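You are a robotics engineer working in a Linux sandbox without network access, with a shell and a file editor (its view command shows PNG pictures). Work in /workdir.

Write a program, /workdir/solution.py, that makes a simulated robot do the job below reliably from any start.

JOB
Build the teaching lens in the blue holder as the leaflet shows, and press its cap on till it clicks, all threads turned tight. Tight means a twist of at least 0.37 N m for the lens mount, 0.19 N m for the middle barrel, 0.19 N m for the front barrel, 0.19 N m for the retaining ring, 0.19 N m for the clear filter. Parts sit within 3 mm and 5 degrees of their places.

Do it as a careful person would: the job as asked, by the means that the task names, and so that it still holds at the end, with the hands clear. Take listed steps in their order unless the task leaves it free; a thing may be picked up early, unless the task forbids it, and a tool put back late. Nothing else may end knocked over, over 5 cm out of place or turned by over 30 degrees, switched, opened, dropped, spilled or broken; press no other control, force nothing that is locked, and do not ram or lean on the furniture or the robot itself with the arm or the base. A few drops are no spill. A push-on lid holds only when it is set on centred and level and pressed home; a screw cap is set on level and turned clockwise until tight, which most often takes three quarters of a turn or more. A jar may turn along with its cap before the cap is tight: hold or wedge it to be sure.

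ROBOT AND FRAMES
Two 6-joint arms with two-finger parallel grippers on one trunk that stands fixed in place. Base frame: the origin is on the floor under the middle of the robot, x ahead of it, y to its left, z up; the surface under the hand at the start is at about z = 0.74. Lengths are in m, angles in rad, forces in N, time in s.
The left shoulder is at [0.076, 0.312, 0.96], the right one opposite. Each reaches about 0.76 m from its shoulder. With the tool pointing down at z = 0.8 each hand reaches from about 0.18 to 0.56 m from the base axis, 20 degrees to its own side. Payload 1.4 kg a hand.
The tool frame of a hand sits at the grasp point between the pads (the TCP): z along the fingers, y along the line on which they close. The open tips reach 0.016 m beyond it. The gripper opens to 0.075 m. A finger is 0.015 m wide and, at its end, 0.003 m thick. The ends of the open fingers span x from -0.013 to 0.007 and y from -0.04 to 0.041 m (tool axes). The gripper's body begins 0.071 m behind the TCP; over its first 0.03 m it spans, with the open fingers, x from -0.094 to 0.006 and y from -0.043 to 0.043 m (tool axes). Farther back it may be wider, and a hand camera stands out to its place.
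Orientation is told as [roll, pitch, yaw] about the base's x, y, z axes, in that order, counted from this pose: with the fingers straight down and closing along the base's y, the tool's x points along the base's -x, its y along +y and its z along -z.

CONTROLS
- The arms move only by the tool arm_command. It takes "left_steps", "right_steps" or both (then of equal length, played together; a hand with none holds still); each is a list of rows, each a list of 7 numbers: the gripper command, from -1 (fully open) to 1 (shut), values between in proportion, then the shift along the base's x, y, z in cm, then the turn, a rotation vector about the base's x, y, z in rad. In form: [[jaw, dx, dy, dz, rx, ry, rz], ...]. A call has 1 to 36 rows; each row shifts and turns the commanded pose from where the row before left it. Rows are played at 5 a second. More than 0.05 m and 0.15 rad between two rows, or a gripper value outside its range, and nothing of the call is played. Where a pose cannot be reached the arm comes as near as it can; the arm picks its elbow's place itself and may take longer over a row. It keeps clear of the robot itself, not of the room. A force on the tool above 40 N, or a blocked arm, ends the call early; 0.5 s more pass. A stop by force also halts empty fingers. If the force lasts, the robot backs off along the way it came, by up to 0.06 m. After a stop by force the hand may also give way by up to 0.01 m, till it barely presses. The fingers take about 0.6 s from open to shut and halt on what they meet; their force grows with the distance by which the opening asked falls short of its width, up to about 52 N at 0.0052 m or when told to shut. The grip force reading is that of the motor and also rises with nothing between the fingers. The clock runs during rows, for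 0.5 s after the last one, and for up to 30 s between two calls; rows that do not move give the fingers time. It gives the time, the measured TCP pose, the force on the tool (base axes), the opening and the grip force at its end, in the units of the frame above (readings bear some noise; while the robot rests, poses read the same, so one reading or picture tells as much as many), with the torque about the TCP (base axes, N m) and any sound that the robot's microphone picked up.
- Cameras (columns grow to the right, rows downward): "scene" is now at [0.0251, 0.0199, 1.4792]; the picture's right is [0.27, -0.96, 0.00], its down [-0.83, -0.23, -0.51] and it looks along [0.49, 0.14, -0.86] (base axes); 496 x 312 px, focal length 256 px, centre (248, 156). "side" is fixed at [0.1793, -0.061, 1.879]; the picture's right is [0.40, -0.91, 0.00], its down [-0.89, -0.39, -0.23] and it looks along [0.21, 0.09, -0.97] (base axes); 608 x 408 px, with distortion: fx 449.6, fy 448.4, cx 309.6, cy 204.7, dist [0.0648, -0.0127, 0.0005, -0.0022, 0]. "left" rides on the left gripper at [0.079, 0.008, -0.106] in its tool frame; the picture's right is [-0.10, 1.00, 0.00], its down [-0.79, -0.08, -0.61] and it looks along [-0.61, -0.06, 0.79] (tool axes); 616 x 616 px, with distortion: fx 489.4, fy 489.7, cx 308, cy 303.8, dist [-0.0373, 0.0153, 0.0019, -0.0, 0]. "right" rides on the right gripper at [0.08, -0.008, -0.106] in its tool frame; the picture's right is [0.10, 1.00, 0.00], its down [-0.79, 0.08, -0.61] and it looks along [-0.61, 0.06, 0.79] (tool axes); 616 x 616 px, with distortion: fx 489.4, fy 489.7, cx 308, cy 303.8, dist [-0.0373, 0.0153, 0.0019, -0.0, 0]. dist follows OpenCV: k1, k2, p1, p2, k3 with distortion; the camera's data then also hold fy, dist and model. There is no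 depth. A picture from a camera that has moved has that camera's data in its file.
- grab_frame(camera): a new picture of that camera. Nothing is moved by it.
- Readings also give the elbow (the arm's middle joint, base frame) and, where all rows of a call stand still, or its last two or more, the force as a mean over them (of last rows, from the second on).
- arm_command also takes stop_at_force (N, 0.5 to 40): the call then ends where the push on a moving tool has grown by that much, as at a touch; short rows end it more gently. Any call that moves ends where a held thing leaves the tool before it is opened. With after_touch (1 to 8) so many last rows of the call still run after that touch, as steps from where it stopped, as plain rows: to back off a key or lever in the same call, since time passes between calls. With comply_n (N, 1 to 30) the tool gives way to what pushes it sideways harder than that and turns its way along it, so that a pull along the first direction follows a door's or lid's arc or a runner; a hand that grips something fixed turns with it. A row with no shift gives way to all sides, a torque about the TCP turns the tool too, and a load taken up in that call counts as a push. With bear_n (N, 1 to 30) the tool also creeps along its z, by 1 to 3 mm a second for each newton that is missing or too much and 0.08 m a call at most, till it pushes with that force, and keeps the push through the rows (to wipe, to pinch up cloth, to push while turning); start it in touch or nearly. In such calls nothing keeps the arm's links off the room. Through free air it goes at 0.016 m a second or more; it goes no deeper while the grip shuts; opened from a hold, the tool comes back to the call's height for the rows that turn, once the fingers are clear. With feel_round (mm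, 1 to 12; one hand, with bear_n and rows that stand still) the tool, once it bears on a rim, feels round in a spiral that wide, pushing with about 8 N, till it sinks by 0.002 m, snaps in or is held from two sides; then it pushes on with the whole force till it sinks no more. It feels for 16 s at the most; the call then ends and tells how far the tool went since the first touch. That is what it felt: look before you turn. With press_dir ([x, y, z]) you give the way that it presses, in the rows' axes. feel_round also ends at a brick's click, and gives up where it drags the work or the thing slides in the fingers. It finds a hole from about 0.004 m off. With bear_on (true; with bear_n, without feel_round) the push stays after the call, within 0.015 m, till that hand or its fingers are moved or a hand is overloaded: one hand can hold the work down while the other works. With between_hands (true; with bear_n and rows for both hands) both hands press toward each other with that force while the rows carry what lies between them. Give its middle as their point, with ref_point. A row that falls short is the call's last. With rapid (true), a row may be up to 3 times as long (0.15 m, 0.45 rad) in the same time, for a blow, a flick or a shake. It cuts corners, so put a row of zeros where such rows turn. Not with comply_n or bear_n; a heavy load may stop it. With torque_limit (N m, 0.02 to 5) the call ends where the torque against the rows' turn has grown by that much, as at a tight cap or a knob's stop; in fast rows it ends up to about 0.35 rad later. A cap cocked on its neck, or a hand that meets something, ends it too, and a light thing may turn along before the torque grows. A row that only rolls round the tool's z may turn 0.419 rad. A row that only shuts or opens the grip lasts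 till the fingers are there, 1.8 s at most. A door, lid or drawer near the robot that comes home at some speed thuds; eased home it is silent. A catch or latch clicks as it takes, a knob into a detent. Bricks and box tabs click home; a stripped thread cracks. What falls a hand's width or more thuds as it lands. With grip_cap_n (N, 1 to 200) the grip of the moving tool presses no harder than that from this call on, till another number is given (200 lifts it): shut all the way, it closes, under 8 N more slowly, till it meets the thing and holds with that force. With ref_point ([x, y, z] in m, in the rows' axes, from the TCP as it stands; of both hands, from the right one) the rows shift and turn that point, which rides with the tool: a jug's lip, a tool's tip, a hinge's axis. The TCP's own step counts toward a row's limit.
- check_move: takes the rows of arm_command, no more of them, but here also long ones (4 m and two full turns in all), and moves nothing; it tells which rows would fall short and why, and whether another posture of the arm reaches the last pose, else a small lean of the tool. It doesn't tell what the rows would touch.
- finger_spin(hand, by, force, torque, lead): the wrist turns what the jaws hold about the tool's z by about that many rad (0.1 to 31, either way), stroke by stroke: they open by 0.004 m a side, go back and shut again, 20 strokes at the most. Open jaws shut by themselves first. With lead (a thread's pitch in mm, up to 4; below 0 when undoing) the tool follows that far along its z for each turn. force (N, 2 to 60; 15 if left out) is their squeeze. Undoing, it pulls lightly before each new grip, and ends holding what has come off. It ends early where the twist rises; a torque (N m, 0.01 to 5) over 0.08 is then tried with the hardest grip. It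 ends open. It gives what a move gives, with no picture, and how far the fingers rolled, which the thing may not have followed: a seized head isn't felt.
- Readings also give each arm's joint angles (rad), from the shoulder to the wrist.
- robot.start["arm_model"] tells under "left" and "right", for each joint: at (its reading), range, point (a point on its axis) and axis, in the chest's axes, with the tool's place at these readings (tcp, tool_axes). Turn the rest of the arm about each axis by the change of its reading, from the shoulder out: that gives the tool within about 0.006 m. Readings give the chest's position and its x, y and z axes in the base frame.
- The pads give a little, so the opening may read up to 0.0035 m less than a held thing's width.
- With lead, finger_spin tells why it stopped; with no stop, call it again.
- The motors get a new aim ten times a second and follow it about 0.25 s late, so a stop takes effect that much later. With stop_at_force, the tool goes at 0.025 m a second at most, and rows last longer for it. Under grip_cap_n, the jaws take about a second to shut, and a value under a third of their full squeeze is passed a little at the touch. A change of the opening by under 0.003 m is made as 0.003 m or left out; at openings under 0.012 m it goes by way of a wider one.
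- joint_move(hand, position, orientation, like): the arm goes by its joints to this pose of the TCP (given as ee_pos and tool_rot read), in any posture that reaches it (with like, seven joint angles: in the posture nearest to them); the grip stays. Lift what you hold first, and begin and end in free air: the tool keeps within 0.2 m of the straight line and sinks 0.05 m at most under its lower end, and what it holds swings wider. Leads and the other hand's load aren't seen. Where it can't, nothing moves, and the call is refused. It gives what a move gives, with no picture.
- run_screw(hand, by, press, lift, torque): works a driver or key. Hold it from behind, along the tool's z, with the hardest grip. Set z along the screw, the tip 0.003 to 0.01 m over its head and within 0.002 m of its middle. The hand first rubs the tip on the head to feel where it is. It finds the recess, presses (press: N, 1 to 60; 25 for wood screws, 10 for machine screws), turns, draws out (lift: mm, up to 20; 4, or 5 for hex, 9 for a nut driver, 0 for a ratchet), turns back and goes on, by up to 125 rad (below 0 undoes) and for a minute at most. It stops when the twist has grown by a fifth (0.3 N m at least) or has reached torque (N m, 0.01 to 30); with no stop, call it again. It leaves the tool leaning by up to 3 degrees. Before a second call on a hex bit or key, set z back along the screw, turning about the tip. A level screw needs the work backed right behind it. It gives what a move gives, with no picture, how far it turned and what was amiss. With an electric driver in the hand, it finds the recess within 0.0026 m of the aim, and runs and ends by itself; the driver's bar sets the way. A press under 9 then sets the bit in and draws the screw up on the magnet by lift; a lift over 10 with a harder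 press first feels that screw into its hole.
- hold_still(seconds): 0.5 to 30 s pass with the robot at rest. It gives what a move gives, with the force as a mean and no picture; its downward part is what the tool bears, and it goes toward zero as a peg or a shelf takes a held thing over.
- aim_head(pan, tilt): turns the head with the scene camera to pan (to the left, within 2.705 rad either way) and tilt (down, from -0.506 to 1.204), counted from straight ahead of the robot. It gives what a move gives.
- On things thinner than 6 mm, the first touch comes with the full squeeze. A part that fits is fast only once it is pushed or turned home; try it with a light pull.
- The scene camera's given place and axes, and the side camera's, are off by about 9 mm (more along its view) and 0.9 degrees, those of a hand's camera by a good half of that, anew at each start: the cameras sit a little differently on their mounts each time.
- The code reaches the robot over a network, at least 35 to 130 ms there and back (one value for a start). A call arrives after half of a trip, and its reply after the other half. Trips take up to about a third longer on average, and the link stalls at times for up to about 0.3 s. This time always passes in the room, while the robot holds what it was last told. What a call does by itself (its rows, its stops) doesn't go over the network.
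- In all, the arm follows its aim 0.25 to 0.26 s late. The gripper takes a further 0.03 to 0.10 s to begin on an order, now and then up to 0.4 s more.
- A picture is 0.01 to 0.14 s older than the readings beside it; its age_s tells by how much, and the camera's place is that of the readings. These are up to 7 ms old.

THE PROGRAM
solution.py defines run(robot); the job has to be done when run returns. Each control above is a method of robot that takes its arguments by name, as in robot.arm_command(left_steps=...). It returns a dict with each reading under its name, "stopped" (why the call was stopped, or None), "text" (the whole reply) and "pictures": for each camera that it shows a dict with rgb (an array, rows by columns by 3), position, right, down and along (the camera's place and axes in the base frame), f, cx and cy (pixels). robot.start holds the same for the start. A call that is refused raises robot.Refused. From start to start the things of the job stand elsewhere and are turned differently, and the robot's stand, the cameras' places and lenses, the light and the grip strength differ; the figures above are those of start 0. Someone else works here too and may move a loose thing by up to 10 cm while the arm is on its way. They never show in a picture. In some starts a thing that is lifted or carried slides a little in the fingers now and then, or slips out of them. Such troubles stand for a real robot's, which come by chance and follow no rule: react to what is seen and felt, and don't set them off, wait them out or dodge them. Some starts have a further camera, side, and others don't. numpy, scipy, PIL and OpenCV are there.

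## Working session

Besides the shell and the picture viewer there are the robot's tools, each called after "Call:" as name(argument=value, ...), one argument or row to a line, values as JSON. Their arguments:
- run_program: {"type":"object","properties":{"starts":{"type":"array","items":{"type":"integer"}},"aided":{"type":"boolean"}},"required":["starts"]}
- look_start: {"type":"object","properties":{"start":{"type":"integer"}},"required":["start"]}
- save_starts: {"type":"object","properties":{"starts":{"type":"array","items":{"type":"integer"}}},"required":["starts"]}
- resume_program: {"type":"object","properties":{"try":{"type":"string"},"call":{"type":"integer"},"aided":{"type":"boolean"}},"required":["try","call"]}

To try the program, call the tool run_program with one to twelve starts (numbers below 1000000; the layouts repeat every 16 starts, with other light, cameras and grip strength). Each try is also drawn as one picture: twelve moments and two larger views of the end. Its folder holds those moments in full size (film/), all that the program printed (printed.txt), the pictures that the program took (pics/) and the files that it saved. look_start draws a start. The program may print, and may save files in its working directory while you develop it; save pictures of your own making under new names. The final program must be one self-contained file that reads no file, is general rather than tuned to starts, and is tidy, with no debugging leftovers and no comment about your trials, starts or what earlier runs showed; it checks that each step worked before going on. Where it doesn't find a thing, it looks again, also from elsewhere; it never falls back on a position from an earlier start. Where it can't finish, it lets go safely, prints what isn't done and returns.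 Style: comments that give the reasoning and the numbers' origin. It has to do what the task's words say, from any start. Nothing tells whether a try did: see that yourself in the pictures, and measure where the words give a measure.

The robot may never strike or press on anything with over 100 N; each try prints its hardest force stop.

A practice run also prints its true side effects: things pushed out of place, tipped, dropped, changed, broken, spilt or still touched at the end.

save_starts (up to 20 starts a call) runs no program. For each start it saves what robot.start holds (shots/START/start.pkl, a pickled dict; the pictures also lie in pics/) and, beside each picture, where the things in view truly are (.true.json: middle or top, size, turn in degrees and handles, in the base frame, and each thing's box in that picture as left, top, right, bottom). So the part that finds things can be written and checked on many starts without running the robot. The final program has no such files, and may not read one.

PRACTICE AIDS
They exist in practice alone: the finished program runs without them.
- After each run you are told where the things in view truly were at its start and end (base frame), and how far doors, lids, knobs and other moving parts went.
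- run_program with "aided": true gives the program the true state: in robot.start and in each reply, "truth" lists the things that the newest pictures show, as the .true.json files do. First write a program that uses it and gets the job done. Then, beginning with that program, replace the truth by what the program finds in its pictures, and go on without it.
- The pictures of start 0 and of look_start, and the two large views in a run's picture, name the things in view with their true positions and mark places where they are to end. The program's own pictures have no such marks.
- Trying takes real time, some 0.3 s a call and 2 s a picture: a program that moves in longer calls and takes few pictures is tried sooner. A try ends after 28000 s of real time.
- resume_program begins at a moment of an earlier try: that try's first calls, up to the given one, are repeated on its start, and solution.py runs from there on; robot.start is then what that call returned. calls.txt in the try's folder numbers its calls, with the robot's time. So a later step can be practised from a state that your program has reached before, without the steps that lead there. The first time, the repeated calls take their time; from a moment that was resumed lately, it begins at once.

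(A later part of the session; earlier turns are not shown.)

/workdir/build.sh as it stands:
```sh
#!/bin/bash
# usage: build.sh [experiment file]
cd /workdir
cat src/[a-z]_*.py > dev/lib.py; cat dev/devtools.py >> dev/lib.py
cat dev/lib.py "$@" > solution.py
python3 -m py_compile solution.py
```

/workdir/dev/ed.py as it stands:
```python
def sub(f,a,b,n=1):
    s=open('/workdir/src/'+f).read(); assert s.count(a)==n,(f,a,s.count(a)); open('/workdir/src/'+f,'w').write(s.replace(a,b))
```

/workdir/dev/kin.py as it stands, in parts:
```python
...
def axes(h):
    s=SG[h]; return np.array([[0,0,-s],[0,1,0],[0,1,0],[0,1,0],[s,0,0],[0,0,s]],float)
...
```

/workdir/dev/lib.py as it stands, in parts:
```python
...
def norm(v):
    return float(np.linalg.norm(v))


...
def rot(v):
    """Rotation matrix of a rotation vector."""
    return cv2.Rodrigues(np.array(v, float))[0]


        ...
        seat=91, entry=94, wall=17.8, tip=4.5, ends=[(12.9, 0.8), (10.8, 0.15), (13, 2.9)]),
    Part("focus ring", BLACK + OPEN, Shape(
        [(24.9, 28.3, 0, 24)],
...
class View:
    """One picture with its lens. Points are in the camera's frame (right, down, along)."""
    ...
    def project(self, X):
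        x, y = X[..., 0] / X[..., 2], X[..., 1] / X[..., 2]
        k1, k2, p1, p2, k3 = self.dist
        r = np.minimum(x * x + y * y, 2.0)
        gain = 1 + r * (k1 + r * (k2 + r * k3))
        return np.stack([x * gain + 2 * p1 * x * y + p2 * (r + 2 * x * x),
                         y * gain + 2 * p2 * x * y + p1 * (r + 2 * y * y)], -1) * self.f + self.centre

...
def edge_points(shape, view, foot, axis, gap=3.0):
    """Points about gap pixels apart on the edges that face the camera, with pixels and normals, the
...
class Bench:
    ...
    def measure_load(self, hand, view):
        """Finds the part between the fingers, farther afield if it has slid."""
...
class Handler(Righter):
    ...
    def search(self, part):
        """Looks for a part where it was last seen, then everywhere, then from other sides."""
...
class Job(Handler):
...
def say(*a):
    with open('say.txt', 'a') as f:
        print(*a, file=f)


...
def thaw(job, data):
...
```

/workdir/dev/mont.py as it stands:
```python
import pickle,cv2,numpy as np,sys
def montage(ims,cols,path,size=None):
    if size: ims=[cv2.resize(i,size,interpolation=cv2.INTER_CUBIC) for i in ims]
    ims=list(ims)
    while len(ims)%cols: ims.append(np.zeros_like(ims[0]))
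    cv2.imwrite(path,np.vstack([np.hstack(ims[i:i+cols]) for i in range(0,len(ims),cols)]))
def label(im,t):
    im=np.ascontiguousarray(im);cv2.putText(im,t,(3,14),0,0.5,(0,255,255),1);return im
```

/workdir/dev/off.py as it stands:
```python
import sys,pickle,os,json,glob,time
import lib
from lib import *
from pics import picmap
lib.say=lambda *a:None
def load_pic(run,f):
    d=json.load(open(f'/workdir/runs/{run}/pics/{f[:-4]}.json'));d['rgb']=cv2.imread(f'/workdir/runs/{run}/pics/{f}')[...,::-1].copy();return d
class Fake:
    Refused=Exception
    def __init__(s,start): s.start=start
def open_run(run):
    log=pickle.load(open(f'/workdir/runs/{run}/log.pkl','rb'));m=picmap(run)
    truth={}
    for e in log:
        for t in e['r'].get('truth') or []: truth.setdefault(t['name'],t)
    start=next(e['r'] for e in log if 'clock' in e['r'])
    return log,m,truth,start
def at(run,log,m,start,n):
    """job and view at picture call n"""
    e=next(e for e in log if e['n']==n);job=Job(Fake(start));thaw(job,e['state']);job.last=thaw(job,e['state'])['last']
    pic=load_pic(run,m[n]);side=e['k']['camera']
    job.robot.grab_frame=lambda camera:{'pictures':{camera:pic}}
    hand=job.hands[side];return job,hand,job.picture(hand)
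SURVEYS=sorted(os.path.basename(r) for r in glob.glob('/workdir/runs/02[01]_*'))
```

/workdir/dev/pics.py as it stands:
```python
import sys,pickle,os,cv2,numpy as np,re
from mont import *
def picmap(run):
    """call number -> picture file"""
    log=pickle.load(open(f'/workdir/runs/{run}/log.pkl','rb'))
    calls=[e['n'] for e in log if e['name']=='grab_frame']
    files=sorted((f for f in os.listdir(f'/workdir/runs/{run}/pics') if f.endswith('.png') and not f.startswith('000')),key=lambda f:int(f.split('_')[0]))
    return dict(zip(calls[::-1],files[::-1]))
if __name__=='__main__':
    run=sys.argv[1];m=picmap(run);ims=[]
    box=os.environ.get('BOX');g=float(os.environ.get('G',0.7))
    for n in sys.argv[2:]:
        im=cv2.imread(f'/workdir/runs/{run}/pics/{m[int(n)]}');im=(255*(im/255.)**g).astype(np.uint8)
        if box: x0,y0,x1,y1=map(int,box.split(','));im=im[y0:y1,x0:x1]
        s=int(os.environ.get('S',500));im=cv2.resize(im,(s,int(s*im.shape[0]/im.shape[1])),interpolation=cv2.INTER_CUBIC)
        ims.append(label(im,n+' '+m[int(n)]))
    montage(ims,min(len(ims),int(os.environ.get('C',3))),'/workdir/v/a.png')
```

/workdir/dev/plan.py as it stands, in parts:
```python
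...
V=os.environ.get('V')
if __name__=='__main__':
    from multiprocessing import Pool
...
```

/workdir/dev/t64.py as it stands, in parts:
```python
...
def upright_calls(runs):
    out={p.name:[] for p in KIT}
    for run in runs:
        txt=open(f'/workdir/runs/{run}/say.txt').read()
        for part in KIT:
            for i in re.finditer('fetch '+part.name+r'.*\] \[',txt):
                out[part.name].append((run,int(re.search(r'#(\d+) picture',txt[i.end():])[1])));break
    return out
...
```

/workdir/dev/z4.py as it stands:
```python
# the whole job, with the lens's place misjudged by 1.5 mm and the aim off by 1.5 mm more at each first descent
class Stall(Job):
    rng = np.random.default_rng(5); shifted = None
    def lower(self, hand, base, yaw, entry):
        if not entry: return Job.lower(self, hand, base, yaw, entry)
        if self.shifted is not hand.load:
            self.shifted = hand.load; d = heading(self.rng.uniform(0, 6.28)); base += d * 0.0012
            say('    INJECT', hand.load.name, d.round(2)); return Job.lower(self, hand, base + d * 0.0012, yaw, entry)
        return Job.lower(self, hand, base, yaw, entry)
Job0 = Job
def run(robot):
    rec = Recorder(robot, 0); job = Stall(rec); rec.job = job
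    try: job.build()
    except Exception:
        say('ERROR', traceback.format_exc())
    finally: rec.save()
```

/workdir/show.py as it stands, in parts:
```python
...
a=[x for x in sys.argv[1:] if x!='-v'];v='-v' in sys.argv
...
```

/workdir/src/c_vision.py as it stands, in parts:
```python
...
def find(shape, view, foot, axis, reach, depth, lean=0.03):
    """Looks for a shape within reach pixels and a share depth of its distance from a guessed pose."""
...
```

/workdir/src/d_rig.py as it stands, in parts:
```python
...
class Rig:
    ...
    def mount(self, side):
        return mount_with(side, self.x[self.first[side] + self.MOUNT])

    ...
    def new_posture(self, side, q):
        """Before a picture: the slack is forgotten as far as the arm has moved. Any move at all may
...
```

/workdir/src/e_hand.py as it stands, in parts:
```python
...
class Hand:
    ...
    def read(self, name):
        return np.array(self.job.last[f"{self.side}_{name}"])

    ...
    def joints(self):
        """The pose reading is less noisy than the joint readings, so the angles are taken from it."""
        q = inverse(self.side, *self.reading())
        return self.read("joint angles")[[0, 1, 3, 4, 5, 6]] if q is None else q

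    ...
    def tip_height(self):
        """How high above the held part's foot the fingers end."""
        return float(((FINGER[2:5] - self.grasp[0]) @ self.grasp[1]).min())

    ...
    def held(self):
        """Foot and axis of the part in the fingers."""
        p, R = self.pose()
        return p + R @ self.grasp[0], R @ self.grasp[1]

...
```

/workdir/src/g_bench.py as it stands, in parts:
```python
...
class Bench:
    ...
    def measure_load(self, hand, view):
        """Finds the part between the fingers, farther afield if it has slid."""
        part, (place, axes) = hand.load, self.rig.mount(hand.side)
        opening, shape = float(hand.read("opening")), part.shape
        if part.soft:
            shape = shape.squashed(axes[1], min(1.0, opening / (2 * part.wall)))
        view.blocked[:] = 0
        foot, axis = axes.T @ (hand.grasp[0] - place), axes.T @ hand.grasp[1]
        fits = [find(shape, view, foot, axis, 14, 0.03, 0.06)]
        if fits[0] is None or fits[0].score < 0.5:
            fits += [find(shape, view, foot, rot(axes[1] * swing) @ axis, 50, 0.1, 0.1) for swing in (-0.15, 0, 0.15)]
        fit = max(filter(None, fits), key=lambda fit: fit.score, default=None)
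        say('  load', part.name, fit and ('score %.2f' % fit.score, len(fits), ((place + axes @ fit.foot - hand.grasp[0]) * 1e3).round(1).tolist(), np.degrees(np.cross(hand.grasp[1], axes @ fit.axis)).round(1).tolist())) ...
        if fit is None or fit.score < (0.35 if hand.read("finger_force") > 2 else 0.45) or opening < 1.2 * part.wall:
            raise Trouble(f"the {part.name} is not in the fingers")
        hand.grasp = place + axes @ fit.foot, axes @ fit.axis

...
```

```bash
cd /workdir; ./show.py 044_start153 1335 1385 -v | cut -c1-300 | head -70; tail -20 runs/044_start153/say.txt | cut -c1-200
```

```text
044_start153 
#1336 |load front cap (0.75,1,[-0.1,0.0,0.4],[0.0,-0.2,-0.0]) |seen holder (0.65 0.35,[0.6,0.1,-1.1]) |held [ -2.1 -1.9 160.5] |TRUTH front cap [0.517,0.139,0.907] foot [0.901,0.914] yaw -5.0 tilt 1
#1337 l 2 p [0.513 0.1402 0.9175] yaw -0.35 F [-2.4,0.5,-1.1] Tz -0.02 op 0.0552 52.1 
#1338 l 2 p [0.5143 0.1409 0.9163] yaw -0.35 F [-1.2,-0.2,-0.9] Tz 0.02 op 0.0552 52.0 
#1339 l 2 p [0.516 0.1417 0.9148] yaw -0.34 F [1.5,-1.4,0.1] Tz -0.02 op 0.0552 52.8 
#1341 |load front cap (0.72,1,[-0.0,-0.0,0.0],[0.0,-0.0,-0.0]) |seen holder (0.66 0.33,[0.6,0.3,-0.6]) |held [ 0.7 -0.5 153.2] |TRUTH front cap [0.519,0.14,0.9] foot [0.894,0.907] yaw -5.0 tilt 1 == 1341 hover front cap |INJECT front cap [0.1 1. 0. ] |foot [ 0.4 -2.9 153.2]
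#1342 l 2 p [0.5156 0.1446 0.9097] yaw -0.33 F [1.2,-0.3,0.5] Tz -0.01 op 0.0552 52.4  |foot [ 0.1 0.3 148.6]
#1343 l 2 p [0.516 0.1445 0.9082] yaw -0.33 F [0.2,0.5,0.6] Tz 0.02 op 0.0552 52.9  |foot [ 0.6 0.3 147.2]
#1344 l 2 p [0.5159 0.1445 0.9084] yaw -0.33 F [-0.1,-0.6,2.6] Tz -0.02 op 0.0552 52.3  |foot [ 0.7 0.3 147.2]
#1345 l 2 p [0.5152 0.1442 0.9072] yaw -0.34 F [-1.0,-0.9,0.8] Tz -0.02 op 0.0552 52.5  |foot [ 0.2 -0. 147. ]
#1346 l 2 p [0.516 0.1446 0.9084] yaw -0.33 F [-0.5,0.2,1.5] Tz 0.04 op 0.0552 53.3  |foot [ 0.4 0.3 147. ]
#1347 l 2 p [0.5155 0.1447 0.9077] yaw -0.33 F [-0.7,-1.6,2.6] Tz 0.02 op 0.0552 52.9  |foot [ 0.3 0.3 146.9]
#1348 l 3 p [0.5154 0.1449 0.9074] yaw -0.34 F [1.07,-0.25,5.84] Tz 0.02 op 0.0552 52.0  |press 5.0 [ 0.3 2.7 146.4]
#1349 l 3 p [0.5154 0.145 0.9074] yaw -0.34 F [-0.18,-0.58,7.16] Tz 0.01 op 0.0552 52.8  |press 8.0 [ 0.2 3.3 146.2]
#1350 l 3 p [0.5152 0.1451 0.9062] yaw -0.34 F [-1.08,-0.03,10.09] Tz -0.04 op 0.0552 52.2  |press 11.0 [ -0.1 3.1 145.7]
#1351 l 3 p [0.5145 0.1448 0.9056] yaw -0.34 F [-0.77,0.06,13.08] Tz -0.01 op 0.0552 52.6  |press 14.0 [ -0.7 3.1 145.3]
#1352 l 3 p [0.5141 0.1446 0.9062] yaw -0.34 F [-1.4,-0.06,15.38] Tz -0.02 op 0.0552 52.9  |press 17.0 [ -1.4 3.1 144.6]
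#1353 l 3 p [0.513 0.1456 0.9048] yaw -0.34 F [-1.53,-0.29,18.52] Tz 0.01 op 0.0552 52.7  |press 20.0 [ -2.1 3.6 143.9]
#1354 l 3 p [0.512 0.1459 0.9035] yaw -0.34 F [-1.91,-0.56,20.59] Tz 0.0 op 0.0552 52.3  |press 23.0 [ -3.2 4. 143.3]
#1355 l 3 p [0.5104 0.1459 0.9012] yaw -0.34 F [-2.27,-0.95,23.34] Tz 0.02 op 0.0552 52.5  |press 26.0 [ -4.9 4.6 140.1]
#1356 l 4 p [0.5095 0.1463 0.8972] yaw -0.34 F [-0.71,-1.53,24.5] Tz 0.0 op 0.0552 53.1  |press 29.0 [ -6. 5.1 136.1]
#1357 l 4 p [0.5087 0.1454 0.8963] yaw -0.35 F [-1.2,-1.37,26.45] Tz 0.01 op 0.0552 52.9  |press 32.0 [ -6.9 4.5 135. ]
TROUBLE the cap does not click [(front cap,array([0.5133,0.1441,0.875 ]))]
#1358 l 6 p [0.5154 0.1407 0.9063] yaw -0.35 F [0.3,0.0,-10.3] Tz 0.01 op 0.0552 52.3 {heard: snap}
#1360 |load front cap (0.78,1,[-0.5,0.1,-0.3],[-0.3,-2.2,0.2])
#1361 l 13 p [0.4401 0.029 0.8193] yaw -0.65 F [-1.0,0.8,0.3] Tz 0.03 op 0.0 39.2 stopped in row 11 (left hand): the held thing left the tool 
TROUBLE stopped in row 11 (left hand): the held thing left the tool [(front cap,array([0.4436,0.0263,0.7985]))]
#1362 l 1 p [0.4394 0.0296 0.8187] yaw -0.66 F [-0.2,-0.9,0.3] Tz -0.02 op 0.0 38.8 
#1364 |load front cap (0.09,4,[-9.9,13.8,9.1],[-2.2,7.1,1.0]) |TRUTH front cap [0.52,0.14,0.892] foot [0.886,0.898] yaw -11.0 tilt 0
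#1365 l 1 p [0.4396 0.0288 0.8193] yaw -0.66 F [-0.87,0.64,-0.14] Tz 0.03 op 0.075 0.0 
#1366 r 1 p [ 0.2378 -0.5221 0.9604] yaw -0.60 F [-1.1,-0.6,-0.2] Tz -0.01 op 0.0702 0.2 
#1367 r 1 p [ 0.2378 -0.5221 0.9604] yaw -0.60 F [0.35,-0.36,0.09] Tz 0.01 op 0.075 0.0 
search front cap [0.4436 0.0263 0.74 ] False
#1368 l 8 p [0.4081 0.0266 0.8878] yaw -0.13 F [-1.51,0.95,0.0] Tz -0.02 op 0.075 0.2 
#1370 |seen holder (0.62 0.43,[-1.1,0.2,-1.0])
#1371 l 7 p [0.4016 0.0503 0.9107] yaw -0.62 F [0.2,-0.24,0.07] Tz 0.01 op 0.075 0.1 
#1373 |seen holder (0.64 0.50,[0.4,-0.2,-0.2]) |fallen? []
#1374 l 5 p [0.4271 0.0436 0.9151] yaw -0.60 F [-0.72,0.15,-0.14] Tz -0.03 op 0.075 0.0 
#1376 |seen holder (0.69 0.52,[0.4,0.1,-0.7]) |fallen? []
#1377 l 8 p [0.2979 0.0407 0.9143] yaw -0.83 F [2.27,-1.99,0.3] Tz 0.01 op 0.075 0.0 
#1379 |fallen? []
#1380 l 10 p [0.4364 0.2045 0.919 ] yaw -0.24 F [-1.78,0.48,-0.39] Tz -0.01 op 0.075 0.1 
#1382 |seen holder (0.67 0.84,[-0.3,-0.3,0.3]) |fallen? []
#1383 l 10 p [0.289 0.2065 0.9159] yaw -0.37 F [1.26,-0.18,0.36] Tz -0.03 op 0.075 0.1 
#1385 |seen holder (0.66 0.31,[-0.5,0.1,1.2]) |fallen? []
  File "solution.py", line 2140, in build
    self.add(part)
    ~~~~~~~~^^^^^^
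  File "solution.py", line 2121, in add
    found = self.recover(part) if mishap else self.fit(part, found)
                                              ~~~~~~~~^^^^^^^^^^^^^
  File "solution.py", line 2099, in fit
    self.fetch(part)
    ~~~~~~~~~~^^^^^^
  File "solution.py", line 1867, in fetch
    self.take_stock()
    ~~~~~~~~~~~~~~~^^
  File "solution.py", line 1754, in take_stock
    self.search(min(unsure, key=lambda part: part not in self.loose))
    ~~~~~~~~~~~^^^^^^^^^^^^^^^^^^^^^^^^^^^^^^^^^^^^^^^^^^^^^^^^^^^^^^
  File "solution.py", line 1745, in search
    raise DeadEnd(f"the {part.name} was not found")
<run_path>.DeadEnd: the front cap was not found

TIME wall 3405 cpu 375 {'arm_command': 2472, 'aim_head': 2, 'grab_frame': 322, 'hold_still': 226}
```

```bash
cd /workdir/dev; cat > t81.py <<'EOF'
import glob,re,collections,numpy as np
off=collections.defaultdict(list);end=collections.defaultdict(list);heard=collections.Counter();snap=[]
for d in sorted(glob.glob('/workdir/runs/03[1-3]_*/say.txt')+glob.glob('/workdir/runs/04[34]_*/say.txt')):
    L=open(d).read().split('\n'); run=d.split('/')[3].replace('_start','/'); part=None; foot=None; k=0
    for i,l in enumerate(L):
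        for h in re.findall(r"'heard': ([^}]*)",l): heard[h]+=1
        m=re.match(r'== CHECKPOINT (\d+) (hover|built) (.*)',l)
        if m: part=m.group(3) if m.group(2)=='hover' else None; k=0
        v=lambda l:np.array(re.search(r'\[(.*)\]',l).group(1).split(),float)
        if l.startswith('    foot'): foot=v(l)
        if part and (l.startswith('    turned') or l.startswith('    press')):
            if k==0: end[part].append((round(float(np.hypot(*foot[:2])),1),foot[2],run))
            if l.startswith('    turned'): off[part,k==0].append((round(float(np.hypot(*v(l)[:2])),1),run))
            elif 'snap' in L[i-1]: snap.append((float(l.split()[1]),v(l)[2]))
            k+=1
for k,v in off.items(): print(k,len(v),np.percentile([a for a,_ in v],[50,90]).round(1),sorted(v)[-4:])
for k,v in end.items(): print(k,'off',np.percentile([a[0] for a in v],[50,90,100]).round(1),'z',np.percentile([a[1] for a in v],[0,10,50,90,100]).round(1))
print(heard);print(collections.Counter(a for a,_ in snap),np.percentile([b for _,b in snap],[0,10,50,100]))
EOF
python3 t81.py; cd ..; ./show.py 044_start147 1125 1165 -v | cut -c1-250 | grep -v "^#.* l 2 p.*yaw.*[0-9] $" | head -50;  ./show.py 044_start155 896 905 -v | cut -c1-330
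```

```text
('lens mount', True) 46 [0.8 1.8] [(1.9, '032/119'), (2.1, '043/130'), (2.4, '043/125'), (2.8, '044/148')]
('middle barrel', True) 46 [2.  2.6] [(2.8, '033/129'), (2.8, '043/136'), (2.9, '032/121'), (4.1, '043/125')]
('middle barrel', False) 362 [1.  1.9] [(3.8, '043/125'), (3.8, '043/125'), (4.0, '043/125'), (4.0, '043/125')]
('front barrel', True) 45 [1.  1.6] [(1.8, '033/143'), (1.9, '043/155'), (3.0, '043/125'), (14.5, '032/124')]
('front barrel', False) 358 [1.1 2. ] [(3.4, '043/125'), (3.7, '032/124'), (4.1, '032/124'), (4.5, '032/124')]
('retaining ring', True) 45 [1.6 2.1] [(2.2, '032/126'), (2.2, '033/143'), (2.4, '033/128'), (3.8, '043/125')]
('retaining ring', False) 362 [0.9 1.9] [(3.1, '032/124'), (3.1, '043/125'), (3.1, '043/125'), (3.7, '043/125')]
('clear filter', True) 45 [1.1 1.7] [(1.7, '032/124'), (1.7, '043/155'), (2.3, '043/125'), (18.5, '044/155')]
('clear filter', False) 242 [0.9 1.8] [(3.1, '043/125'), (3.3, '044/155'), (3.5, '032/124'), (3.5, '043/125')]
('lens mount', False) 2 [1.  1.6] [(0.1, '043/147'), (1.8, '032/117')]
lens mount off [0.6 1.  2.4] z [15.9 16.8 17.5 18.  21.2]
middle barrel off [1.2 1.6 2.1] z [47.5 47.7 48.1 48.7 51.5]
front barrel off [0.5 1.2 2.3] z [81.7 81.9 82.3 82.8 83.3]
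retaining ring off [1.1 1.5 2.2] z [120.  120.2 120.6 121.1 121.3]
clear filter off [0.6 0.9 1.4] z [137.6 138.1 138.5 138.9 139.3]
front cap off [0.9 1.4 1.9] z [144.4 144.6 145.1 145.4 146.9]
Counter({"'snap'": 44})
Counter({14.0: 35, 17.0: 5, 11.0: 2, 20.0: 1}) [139.5  140.26 142.   143.3 ]
044_start147 
#1125 l 3 p [0.5164 0.0446 0.9074] yaw -0.52 F [-2.69,0.52,3.47] Tz 0.0 op 0.0552 48.6  |press 5.0 [ 0.6 2.4 146.3]
#1126 l 3 p [0.516 0.0451 0.9068] yaw -0.52 F [0.19,-0.57,7.61] Tz 0.01 op 0.0552 48.2  |press 8.0 [ 0.5 2.8 145.4]
#1127 l 3 p [0.5154 0.0439 0.907 ] yaw -0.52 F [-0.61,-0.19,9.81] Tz -0.02 op 0.0552 48.4  |press 11.0 [ -0.1 2.7 145. ]
#1128 l 3 p [0.5151 0.045 0.906 ] yaw -0.52 F [1.31,-1.24,12.23] Tz -0.02 op 0.0552 48.5  |press 14.0 [ -0.4 3.5 144.1]
#1129 l 3 p [0.5146 0.0453 0.9052] yaw -0.52 F [-1.11,-0.37,13.96] Tz -0.05 op 0.0552 48.2  |press 17.0 [ -1.4 3.9 143. ]
#1130 l 3 p [0.5138 0.0462 0.9042] yaw -0.52 F [0.7,-1.05,18.04] Tz -0.01 op 0.0552 47.8  |press 20.0 [ -2.3 4.3 142.7]
#1131 l 3 p [0.5126 0.0462 0.9025] yaw -0.52 F [-0.96,-0.56,19.56] Tz -0.02 op 0.0552 48.7  |press 23.0 [ -2.8 4.1 141.6]
#1132 l 3 p [0.5113 0.0463 0.9012] yaw -0.53 F [-0.78,-0.89,22.12] Tz 0.01 op 0.0552 47.9  |press 26.0 [ -4.3 5.2 139.4]
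#1133 l 4 p [0.511 0.0457 0.8996] yaw -0.53 F [-0.85,-1.35,23.74] Tz -0.03 op 0.0552 48.1  |press 29.0 [ -4.9 4.8 137.8]
#1134 l 4 p [0.51 0.0462 0.8941] yaw -0.53 F [1.2,-2.3,26.64] Tz -0.03 op 0.0554 48.3  |press 32.0 [ -6. 5. 132.5]
TROUBLE the cap does not click [(front cap,array([0.5139,0.0443,0.8725]))]
#1135 l 6 p [0.5095 0.0469 0.9193] yaw -0.53 F [-0.2,0.4,0.1] Tz 0.03 op 0.0554 48.6 
#1137 |load front cap (0.73,1,[-0.1,0.2,-0.5],[-0.8,0.7,0.4])
#1138 l 15 p [ 0.3988 -0.0174 0.8225] yaw -0.76 F [-0.39,0.44,0.26] Tz -0.05 op 0.0554 48.6 
#1140 |load front cap (0.80,1,[0.2,0.0,-0.3],[0.0,0.2,-0.0]) |seen holder (0.55 0.30,[-2.1,0.1,-2.4])
#1141 l 6 p [ 0.3968 -0.0144 0.7748] yaw -0.76 F [1.1,-0.5,0.7] Tz -0.01 op 0.0554 48.3  |foot [ 0.5 1.4 15. ]
#1142 l 2 p [ 0.397 -0.0146 0.7733] yaw -0.76 F [-1.0,1.8,1.1] Tz -0.03 op 0.0554 48.5  |foot [ 0.1 1.6 12.3]
#1143 l 2 p [ 0.3963 -0.0152 0.7704] yaw -0.76 F [-0.5,0.2,-0.2] Tz 0.02 op 0.0554 47.8  |foot [-0.5 1.1 9.5]
#1144 l 2 p [ 0.3964 -0.0153 0.7673] yaw -0.76 F [-0.3,0.2,0.4] Tz 0.0 op 0.0554 48.8  |foot [0.1 0.7 6.9]
#1145 l 2 p [ 0.3964 -0.0154 0.7649] yaw -0.76 F [-0.3,0.5,0.0] Tz -0.02 op 0.0554 48.3  |foot [-0.2 0.3 4.6]
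#1146 l 2 p [ 0.3971 -0.0159 0.7623] yaw -0.76 F [-0.2,0.2,0.7] Tz -0.02 op 0.0554 48.6  |foot [0.2 0. 1.5]
#1147 l 2 p [ 0.3975 -0.0176 0.7602] yaw -0.76 F [1.0,0.1,0.2] Tz -0.03 op 0.0554 48.6  |foot [ 1.3 -1.3 -0.1]
#1148 l 2 p [ 0.3976 -0.0176 0.7596] yaw -0.76 F [-0.3,0.5,1.5] Tz -0.02 op 0.0554 49.0  |foot [ 1.5 -1.4 -0.5]
#1149 l 2 p [ 0.3976 -0.0171 0.7595] yaw -0.76 F [0.4,0.9,2.9] Tz 0.01 op 0.0554 48.1  |foot [ 1.2 -1.4 -0.9]
#1150 l 2 p [ 0.3975 -0.0179 0.7602] yaw -0.76 F [0.2,0.0,2.0] Tz -0.05 op 0.0554 48.5  |foot [ 1.1 -1.8 -0.8]
#1151 l 2 p [ 0.3973 -0.0174 0.7595] yaw -0.76 F [-1.2,1.0,2.8] Tz -0.02 op 0.0554 48.0  |foot [ 1.1 -1.4 -1.3]
#1153 l 1 p [ 0.3988 -0.017 0.76 ] yaw -0.76 F [0.28,0.09,0.2] Tz -0.02 op 0.0694 0.0 
#1154 l 4 p [ 0.3999 -0.0163 0.8161] yaw -0.76 F [-0.4,-0.5,-0.5] Tz -0.02 op 0.0694 0.1 
#1156 |seen holder (0.55 0.29,[-1.0,0.7,-3.2])
#1157 r 1 p [ 0.2401 -0.5222 0.9597] yaw -0.60 F [0.3,0.1,-0.6] Tz 0.0 op 0.07 0.1 
#1158 r 1 p [ 0.2401 -0.5222 0.9597] yaw -0.60 F [-0.8,0.84,-0.59] Tz -0.01 op 0.075 0.1 
fetch front cap [ 0.4017 -0.0204 0.74 ] [ 0. -0.75 0.42]
#1159 l 3 p [ 0.4001 -0.0198 0.816 ] yaw -0.76 F [-1.11,0.8,0.3] Tz 0.04 op 0.0694 0.0 
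#1161 |seen holder (0.56 0.29,[-1.8,0.9,-3.0])
#1162 l 3 p [ 0.3994 -0.0162 0.8159] yaw -0.76 F [0.88,-0.91,-0.59] Tz 0.01 op 0.0694 0.0 
#1163 l 6 p [ 0.3997 -0.0173 0.7694] yaw -0.76 F [0.5,-1.0,0.6] Tz 0.0 op 0.0694 0.0 
#1165
044_start155 
#896 l 2 p [0.5098 0.1355 0.9118] yaw 0.26 F [0.2,0.4,-0.6] Tz 0.02 op 0.0541 52.2 
#897 l 2 p [0.5116 0.1355 0.9146] yaw 0.26 F [-0.3,-0.3,-0.5] Tz 0.0 op 0.0541 51.9 
#899 |load clear filter (0.51,1,[0.1,0.1,-0.1],[-0.1,-0.0,0.1]) |seen holder (0.70 0.35,[0.6,0.2,-0.3]) |held [ 1.4 -0.4 148.9] |TRUTH clear filter [0.519,0.139,0.897] foot [0.889,0.905] yaw -49.0 tilt 4 == 899 hover clear filter |INJECT clear filter [-0.58 -0.82 0. ] |foot [ 2.8 1.6 148.9]
#900 l 2 p [0.5095 0.1341 0.9089] yaw 0.26 F [0.7,-0.3,-0.7] Tz -0.02 op 0.0541 51.8  |foot [ 0.4 1.3 143.3]
#901 l 2 p [0.5095 0.133 0.9059] yaw 0.26 F [-0.7,1.3,0.0] Tz -0.04 op 0.0541 51.6  |foot [ 0.7 -0.4 140.2]
#902 l 2 p [0.5096 0.133 0.9043] yaw 0.26 F [0.6,-0.5,1.5] Tz -0.04 op 0.0541 51.9  |foot [ 0.5 -0.2 138.5]
#903 l 2 p [0.5097 0.1331 0.9044] yaw 0.26 F [1.2,-0.5,0.5] Tz 0.02 op 0.0541 51.7  |foot [ 0.6 -0.3 138.5]
#904 l 2 p [0.5098 0.1332 0.9044] yaw 0.27 F [0.3,0.8,1.4] Tz -0.03 op 0.0541 52.0  |foot [ 0.3 -0.1 138.1]
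#905 l 2 p [0.5093 0.1328 0.9038] yaw 0.27 F [1.8,-0.5,3.8] Tz -0.01 op 0.0541 52.1  |foot [ 0.1 -0.8 138. ]
```

```bash
cd /workdir; ./show.py 044_start155 873 896 -v | cut -c1-330; cd dev; python3 t74.py 044_start155 "clear filter" 889 899; cat t74.py
```

```text
044_start155 
#873 l 13 p [0.4149 0.1877 0.8143] yaw -0.31 F [0.48,-0.53,0.08] Tz 0.0 op 0.0702 0.0 
#875 |seen holder (0.59 0.69,[0.4,-0.1,-0.2])
#876 l 3 p [0.415 0.1874 0.818 ] yaw -0.31 F [-0.66,0.1,-0.2] Tz 0.01 op 0.0702 0.1 
#877 l 6 p [0.4181 0.186 0.7668] yaw -0.31 F [-0.3,0.7,0.8] Tz 0.01 op 0.0702 0.1 
#879 |seen holder (0.55 0.47,[-0.1,-0.1,0.0])
#880 l 2 p [0.4189 0.1866 0.7631] yaw -0.31 F [0.6,0.7,0.3] Tz 0.0 op 0.0702 0.1 
#881 l 2 p [0.417 0.1873 0.7605] yaw -0.31 F [-0.6,0.1,0.7] Tz -0.01 op 0.0702 0.0 
#882 l 1 p [0.417 0.1876 0.7603] yaw -0.31 F [0.68,-0.23,0.44] Tz 0.03 op 0.0551 16.3 
#883 l 4 p [0.4175 0.188 0.8149] yaw -0.31 F [0.2,-0.3,-1.2] Tz 0.02 op 0.0551 16.4 
#885 |load clear filter (0.69,1,[-0.1,-0.6,-0.0],[0.2,-0.2,-0.1])
#886 l 13 p [0.5147 0.1361 0.9147] yaw 0.26 F [-2.28,1.08,-0.73] Tz -0.04 op 0.0546 10.2 
#887 l 1 p [0.5151 0.1369 0.9147] yaw 0.26 F [-0.47,0.26,-0.32] Tz 0.02 op 0.0541 52.1 
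#889 |load clear filter (0.53,4,[1.0,0.0,7.0],[-0.6,8.6,0.3]) |seen holder (0.70 0.46,[1.1,0.5,0.0]) |held [ 0.6 -0.8 147.5] |TRUTH clear filter [0.519,0.139,0.897] foot [0.888,0.905] yaw -49.0 tilt 5
#890 l 3 p [0.5091 0.1357 0.9106] yaw 0.26 F [0.6,-0.3,0.8] Tz -0.01 op 0.0541 52.0 
#891 l 2 p [0.5105 0.1352 0.9118] yaw 0.26 F [0.1,-0.1,-0.4] Tz -0.03 op 0.0541 51.6 
#892 l 2 p [0.5112 0.1362 0.9127] yaw 0.26 F [1.3,-0.4,-0.4] Tz 0.0 op 0.0541 52.7 
#894 |load clear filter (0.53,1,[0.1,0.0,-0.1],[0.0,0.0,-0.0]) |seen holder (0.68 0.35,[-0.9,0.4,-1.1]) |held [ 0.8 1.4 146.5] |TRUTH clear filter [0.518,0.141,0.895] foot [0.887,0.903] yaw -49.0 tilt 4
#895 l 2 p [0.5102 0.1353 0.9119] yaw 0.26 F [0.2,0.9,-0.2] Tz 0.0 op 0.0541 52.0 
#896 l 2 p [0.5098 0.1355 0.9118] yaw 0.26 F [0.2,0.4,-0.6] Tz 0.02 op 0.0541 52.2 
889 q [0.388 0.63  1.243 0.883 1.823 0.619] expect [  60.6302 -194.9794  143.2419] sd [1.  0.6 0.8 2.2 2.2]
from off import *
from mont import *
run=sys.argv[1];name=sys.argv[2]
log,m,truth,start=open_run(run);ims=[]
part=next(p for p in KIT if p.name==name)
for n in map(int,sys.argv[3:]):
    e=next(e for e in log if e['n']==n);job=Job(Fake(start));job.last=thaw(job,e['state'])['last'];hand=job.hands[e['k']['camera']]
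    view=View(load_pic(run,m[n]));view.q=hand.joints();job.rig.new_posture(hand.side,view.q);job.block_hand(hand,view)
    foot,axis,G=job.rig.expect(hand.side,view.q,part)
    print(n,'q',view.q.round(3),'expect',foot*1e3,'sd',(np.sqrt(np.diag(G@job.rig.C@G.T))*1e3).round(1))
    for depth in (0.0,0.02,0.05,0.1):
        f=find(part.shape,view,foot,axis,15,depth)
        print('  ',depth,'%.2f'%f.score,((f.foot-foot)*1e3).round(1),np.degrees(np.cross(axis,f.axis)).round(1),(np.sqrt(np.diag(np.linalg.inv(0.3*f.information)))*1e3).round(2))
    X,px,*_=edge_points(part.shape,view,f.foot,f.axis);c=view.project(f.foot+f.axis*part.shape.height/2);h=110;S=500
    im=cv2.getRectSubPix(view.rgb[...,::-1].copy(),(2*h,2*h),tuple(map(float,c)));im=cv2.resize((255*(im/255.)**0.6).astype(np.uint8),(S,S),interpolation=cv2.INTER_CUBIC)
    for p in px: cv2.circle(im,tuple((((p-c)*S/2/h+S/2-0.5)*16).round().astype(int).tolist()),16,(0,0,255),-1,cv2.LINE_AA,4)
    ims.append(label(im,str(n)))
montage(ims,len(ims),'/workdir/v/a.png')Traceback (most recent call last):
  File "/workdir/dev/t74.py", line 13, in <module>
    print('  ',depth,'%.2f'%f.score,((f.foot-foot)*1e3).round(1),np.degrees(np.cross(axis,f.axis)).round(1),(np.sqrt(np.diag(np.linalg.inv(0.3*f.information)))*1e3).round(2))
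                            ^^^^^^^
AttributeError: 'NoneType' object has no attribute 'score'
```

```bash
cd /workdir/dev; cat > t82.py <<'EOF'
# overlay of the held part's fit
from off import *
from mont import *
run=sys.argv[1];log,m,truth,start=open_run(run);ims=[]
for n in map(int,sys.argv[2:]):
    e=next(e for e in log if e['n']==n);job=Job(Fake(start));job.last=thaw(job,e['state'])['last'];hand=job.hands[e['k']['camera']]
    view=View(load_pic(run,m[n]));view.q=hand.joints();job.rig.new_posture(hand.side,view.q);lib.say=print
    job.measure_load(hand,view);part=hand.load;place,axes=job.rig.mount(hand.side)
    foot,axis=axes.T@(hand.grasp[0]-place),axes.T@hand.grasp[1];print(n,'tip',hand.tip_height()*1e3,hand.grasp,hand.held())
    X,px,*_=edge_points(part.shape,view,foot,axis);c=view.project(foot+axis*part.shape.height/2);h=150;S=600
    im=cv2.getRectSubPix(view.rgb[...,::-1].copy(),(2*h,2*h),tuple(map(float,c)));im=cv2.resize((255*(im/255.)**0.6).astype(np.uint8),(S,S),interpolation=cv2.INTER_CUBIC)
    for p in px: cv2.circle(im,tuple((((p-c)*S/2/h+S/2-0.5)*16).round().astype(int).tolist()),16,(0,0,255),-1,cv2.LINE_AA,4)
    ims.append(label(im,str(n)))
montage(ims,len(ims),'/workdir/v/a.png')
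EOF
python3 t82.py 044_start155 885 889 899
```

```text
  load clear filter ('score 0.69', 1, [-0.1, -0.6, -0.0], [0.2, -0.2, -0.1])
885 tip 4.242328534565053 (array([0.0039, 0.    , 0.0204]), array([-0.406 ,  0.0038, -0.9138])) (array([0.4212, 0.1866, 0.7943]), array([0.0098, 0.0028, 0.9999]))
  load clear filter ('score 0.53', 4, [1.0, 0.0, 7.0], [-0.6, 8.6, 0.3])
889 tip 9.963029395250436 (array([0.0049, 0.0001, 0.0274]), array([-0.5389, -0.0076, -0.8423])) (array([0.5213, 0.1384, 0.8879]), array([0.1506, 0.03  , 0.9881]))
  load clear filter ('score 0.51', 1, [0.1, 0.1, -0.1], [-0.1, -0.0, 0.1])
899 tip 9.889983858300369 (array([0.0051, 0.0001, 0.0273]), array([-0.5386, -0.0098, -0.8425])) (array([0.5219, 0.1382, 0.889 ]), array([-0.0044, -0.0016,  1.    ]))
```

View /workdir/v/a.png

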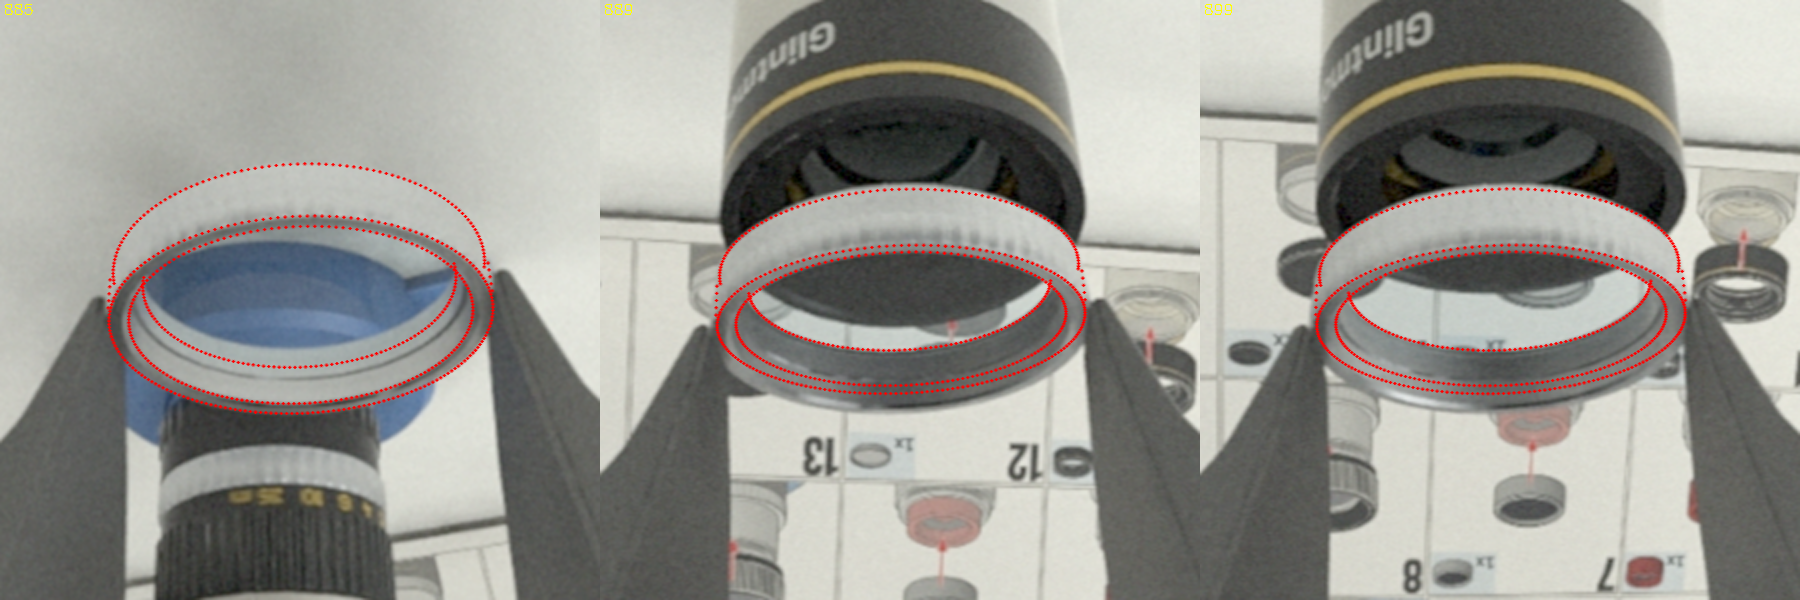

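```bash
cd /workdir/dev; sed -n '/^def find/,/^def /p' ../src/c_vision.py; cat > t83.py <<'EOF'
from off import *
import re
def cases():
    for d in sorted(glob.glob('/workdir/runs/03[1-3]_*/say.txt')+glob.glob('/workdir/runs/04[34]_*/say.txt')):
        L=open(d).read().split('\n'); run=d.split('/')[3]; out=[]
        for i,l in enumerate(L):
            m=re.match(r"  load (.*) \('score (\S+)', (\d), (\[.*?\]), (\[.*?\])",l)
            if m and float(m.group(2))>0.3 and (norm(eval(m.group(4)))>2.5 or norm(eval(m.group(5)))>3 or m.group(3)!='1' and m.group(1)!='focus ring' and float(m.group(2))<0.45):
                k=re.match(r'#(\d+) picture',L[i-1])
                if k: out.append((int(k.group(1)),l))
        if out: yield run,out
def work(a):
    run,out=a;log,m,truth,start=open_run(run);res=[]
    for n,l in out:
        e=next(e for e in log if e['n']==n);job=Job(Fake(start));job.last=thaw(job,e['state'])['last'];hand=job.hands[e['k']['camera']]
        view=View(load_pic(run,m[n]));view.q=hand.joints();T=[];lib.say=lambda *a:T.append(a[2]);t0=time.time()
        try: job.measure_load(hand,view)
        except Trouble: pass
        res.append('%s %d %s\n      -> %s tip %.1f (%.1f, h %.0f) %.1fs'%(run,n,l[7:],T[0],hand.tip_height()*1e3,hand.load.tip*1e3,hand.load.shape.height*1e3,time.time()-t0))
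    return res
if __name__=='__main__':
    from multiprocessing import Pool
    for r in Pool(2).imap(work,list(cases())): print('\n'.join(r).replace("'",'').replace('score ','').replace(', ',' ').replace('\n      ',' '))
EOF
python3 - <<'EOF'
from ed import sub
sub('g_bench.py','''            fits += [find(shape, view, foot, rot(axes[1] * swing) @ axis, 50, 0.1, 0.1) for swing in (-0.15, 0, 0.15)]
''','''            fits += [find(shape, view, foot, rot(axes[1] * swing) @ axis, 50, 0.1, 0.05)
                     for swing in np.arange(-0.3, 0.31, 0.075)]
''')
EOF
cd ..; ./build.sh dev/z4.py; cd dev; export OMP_NUM_THREADS=1 OPENBLAS_NUM_THREADS=1; time python3 t83.py
```

```text
def find(shape, view, foot, axis, reach, depth, lean=0.03):
    """Looks for a shape within reach pixels and a share depth of its distance from a guessed pose."""
    guesses, middle = [], foot + axis * shape.height / 2
    # One step in distance moves the outline by about a pixel and a half.
    count = int(min(4, depth * shape.radius * view.f[0] / norm(middle) / 1.5 + 0.5))
    for scale in 1 + depth * np.arange(-count, count + 1) / max(count, 1):
        X, pixels, normals, _, _ = edge_points(shape, view, middle * scale - middle + foot, axis, 5)
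        if len(X) >= 10:
            score, shift = view.best_shift(pixels, normals, reach)
            ray = view.rays(view.project(middle) + shift)[0]
            swing = rot(between(middle / norm(middle), ray / norm(ray)))
            guesses.append((score, swing @ (middle * scale - middle + foot), swing @ axis))
    guesses.sort(key=lambda guess: -guess[0])
    fits = [refine(shape, view, foot, axis, lean) for _, foot, axis in guesses[:3]]
    return max(filter(None, fits), key=lambda fit: fit.score, default=None)


def hull_points(shape, foot, axis):
031_start6 708 retaining ring (0.62 1 [1.6 0.1 4.7] [-0.3 0.2 0.1]) -> (0.62 1 [1.6 0.1 4.7] [-0.3 0.2 0.1]) tip 10.9 (6.0 h 22) 0.1s
032_start112 107 front cap (0.86 1 [-2.8 -0.1 -1.4] [-0.1 -0.7 0.0]) -> (0.86 1 [-2.8 -0.1 -1.4] [-0.1 -0.7 0.0]) tip 3.6 (4.5 h 12) 0.1s
032_start121 820 large lens cell (0.55 1 [0.5 0.3 4.2] [-1.0 -1.9 0.4]) -> (0.55 1 [0.5 0.3 4.2] [-1.0 -1.9 0.4]) tip 17.1 (12.5 h 20) 0.0s
032_start121 825 large lens cell (0.54 1 [0.6 -0.4 -4.8] [1.4 -0.3 -0.6]) -> (0.54 1 [0.6 -0.4 -4.8] [1.4 -0.3 -0.6]) tip 13.0 (12.5 h 20) 0.0s
032_start121 1115 front cap (0.61 1 [-3.6 0.1 1.6] [-1.7 -3.5 0.7]) -> (0.61 1 [-3.6 0.1 1.6] [-1.7 -3.5 0.7]) tip 6.9 (4.5 h 12) 0.0s
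032_start121 1120 front cap (0.76 1 [2.3 0.1 -2.1] [0.1 -1.2 0.0]) -> (0.76 1 [2.3 0.1 -2.1] [0.1 -1.2 0.0]) tip 5.9 (4.5 h 12) 0.0s
032_start122 530 iris unit (0.84 4 [0.6 1.4 -3.9] [-0.2 -14.8 -0.0]) -> (0.85 10 [0.6 1.4 -3.9] [-0.2 -14.8 0.0]) tip 6.0 (11.0 h 18) 0.8s
032_start124 768 retaining ring (0.51 4 [2.7 0.0 5.3] [-0.0 0.8 0.0]) -> (0.72 10 [2.4 0.0 5.6] [-0.1 -1.9 0.0]) tip 10.6 (6.0 h 22) 2.1s
032_start124 987 front cap (0.64 1 [-2.7 -0.1 2.4] [-0.3 -1.9 0.2]) -> (0.64 1 [-2.7 -0.1 2.4] [-0.3 -1.9 0.2]) tip 6.4 (4.5 h 12) 0.0s
032_start124 992 front cap (0.74 1 [2.2 0.1 -2.0] [0.2 -1.0 -0.1]) -> (0.74 1 [2.2 0.1 -2.0] [0.2 -1.0 -0.1]) tip 5.5 (4.5 h 12) 0.0s
032_start126 403 aperture ring (0.57 4 [1.5 0.2 6.9] [0.2 -2.8 -0.1]) -> (0.75 10 [2.0 0.1 6.1] [0.1 -2.4 -0.0]) tip 10.8 (4.0 h 18) 1.3s
033_start130 492 focus ring (0.71 1 [0.8 -0.1 2.5] [0.0 0.5 -0.0]) -> (0.71 1 [0.8 -0.1 2.5] [0.0 0.5 -0.0]) tip 12.5 (8.0 h 24) 0.1s
033_start130 533 front barrel (0.69 1 [1.7 0.1 4.1] [-0.0 0.1 0.0]) -> (0.67 1 [1.7 0.1 4.1] [-0.0 0.1 0.0]) tip 25.1 (20.0 h 44) 0.1s
033_start136 130 lens mount (0.72 1 [-2.3 -0.6 -1.2] [0.1 -0.2 -0.1]) -> (0.72 1 [-2.3 -0.6 -1.2] [0.1 -0.2 -0.1]) tip 14.9 (13.0 h 34) 0.1s
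033_start136 224 aperture ring (0.80 1 [2.1 -0.2 4.3] [-0.5 -1.6 0.2]) -> (0.80 1 [2.1 -0.2 4.3] [-0.5 -1.6 0.2]) tip 7.9 (4.0 h 18) 0.1s
033_start136 459 iris unit (0.80 1 [1.8 0.1 2.5] [0.1 -0.5 -0.0]) -> (0.80 1 [1.8 0.1 2.5] [0.1 -0.5 -0.0]) tip 12.6 (11.0 h 18) 0.0s
033_start143 1147 front cap (0.39 4 [4.5 7.9 -11.8] [0.1 7.6 -0.1]) -> (0.40 10 [-16.0 15.3 0.0] [-0.5 12.2 0.4]) tip 5.7 (4.5 h 12) 0.9s
033_start143 1150 front cap (0.32 4 [-9.1 14.7 -2.3] [-0.4 5.9 0.5]) -> (0.33 10 [6.5 -8.7 3.8] [-0.9 14.6 1.0]) tip 1.7 (4.5 h 12) 0.9s
043_start121 111 lens mount (0.77 1 [1.0 -0.0 3.6] [0.1 -1.7 -0.0]) -> (0.77 1 [1.0 -0.0 3.6] [0.1 -1.7 -0.0]) tip 16.6 (13.0 h 34) 0.1s
043_start121 468 flat lens cell (0.87 1 [1.7 -0.7 4.6] [0.1 0.2 -0.1]) -> (0.87 1 [1.7 -0.7 4.6] [0.1 0.2 -0.1]) tip 9.6 (4.5 h 15) 0.0s
043_start121 634 front barrel (0.64 4 [2.6 0.0 5.8] [-0.1 -0.1 0.1]) -> (0.64 10 [2.6 0.0 5.8] [-0.1 -0.1 0.1]) tip 25.9 (20.0 h 44) 1.9s
043_start122 762 retaining ring (0.77 1 [1.2 -0.0 3.6] [0.1 -0.2 -0.1]) -> (0.77 1 [1.2 -0.0 3.6] [0.1 -0.2 -0.1]) tip 9.4 (6.0 h 22) 0.1s
043_start136 429 iris unit (0.78 1 [1.2 0.3 -2.3] [-0.0 0.3 0.0]) -> (0.78 1 [1.2 0.3 -2.3] [-0.0 0.3 0.0]) tip 10.0 (11.0 h 18) 0.0s
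043_start141 952 clear filter (0.66 1 [2.6 -0.0 3.3] [-0.1 3.0 0.0]) -> (0.66 1 [2.6 -0.0 3.3] [-0.1 3.0 0.0]) tip 7.3 (4.5 h 10) 0.1s
043_start143 598 flat lens cell (0.81 1 [0.8 -0.1 2.9] [0.2 0.1 -0.1]) -> (0.81 1 [0.8 -0.1 2.9] [0.2 0.1 -0.1]) tip 8.8 (4.5 h 15) 0.0s
043_start143 726 front barrel (0.64 1 [0.9 0.2 4.4] [-0.4 -0.5 0.2]) -> (0.64 1 [0.9 0.2 4.4] [-0.4 -0.5 0.2]) tip 22.8 (20.0 h 44) 0.1s
043_start146 181 small lens cell (0.41 4 [-18.0 -0.6 -0.1] [-0.1 5.2 0.0]) -> (0.42 10 [-18.3 -0.6 0.0] [-0.2 4.8 0.1]) tip 16.0 (15.0 h 24) 0.6s
043_start147 125 lens mount (0.75 1 [1.3 0.0 2.7] [-0.0 -0.4 0.0]) -> (0.75 1 [1.3 0.0 2.7] [-0.0 -0.4 0.0]) tip 14.5 (13.0 h 34) 0.1s
043_start147 740 retaining ring (0.49 4 [3.3 0.1 4.5] [0.3 1.9 -0.1]) -> (0.65 10 [2.8 0.1 5.1] [-0.1 -0.9 0.0]) tip 10.4 (6.0 h 22) 2.0s
043_start148 1122 front cap (0.75 1 [-2.1 -1.9 1.0] [0.4 -0.7 -0.2]) -> (0.75 1 [-2.1 -1.9 1.0] [0.4 -0.7 -0.2]) tip 5.0 (4.5 h 12) 0.0s
043_start153 416 iris unit (0.81 1 [2.3 0.1 3.7] [-0.1 0.7 0.0]) -> (0.81 1 [2.3 0.1 3.7] [-0.1 0.7 0.0]) tip 14.0 (11.0 h 18) 0.0s
043_start153 534 flat lens cell (0.50 1 [1.9 1.9 -3.5] [-1.8 -1.8 0.8]) -> (0.50 1 [1.9 1.9 -3.5] [-1.8 -1.8 0.8]) tip 2.0 (4.5 h 15) 0.0s
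043_start153 539 flat lens cell (0.87 1 [-3.7 -1.5 5.8] [0.3 -4.6 0.0]) -> (0.87 1 [-3.7 -1.5 5.8] [0.3 -4.6 0.0]) tip 6.4 (4.5 h 15) 0.0s
044_start153 162 small lens cell (0.32 4 [-17.6 0.1 1.5] [-0.3 5.2 0.1]) -> (0.39 10 [-16.3 0.0 -1.4] [-0.1 13.2 0.1]) tip 14.8 (15.0 h 24) 0.7s
044_start155 560 front barrel (0.65 1 [1.6 0.1 4.6] [-0.0 -0.1 0.0]) -> (0.65 1 [1.6 0.1 4.6] [-0.0 -0.1 0.0]) tip 23.0 (20.0 h 44) 0.1s
044_start155 889 clear filter (0.53 4 [1.0 0.0 7.0] [-0.6 8.6 0.3]) -> (0.65 10 [1.4 0.0 3.1] [-0.2 5.2 0.1]) tip 7.2 (4.5 h 10) 1.3s
real	0m11.389s
user	0m19.423s
sys	0m0.530s
```

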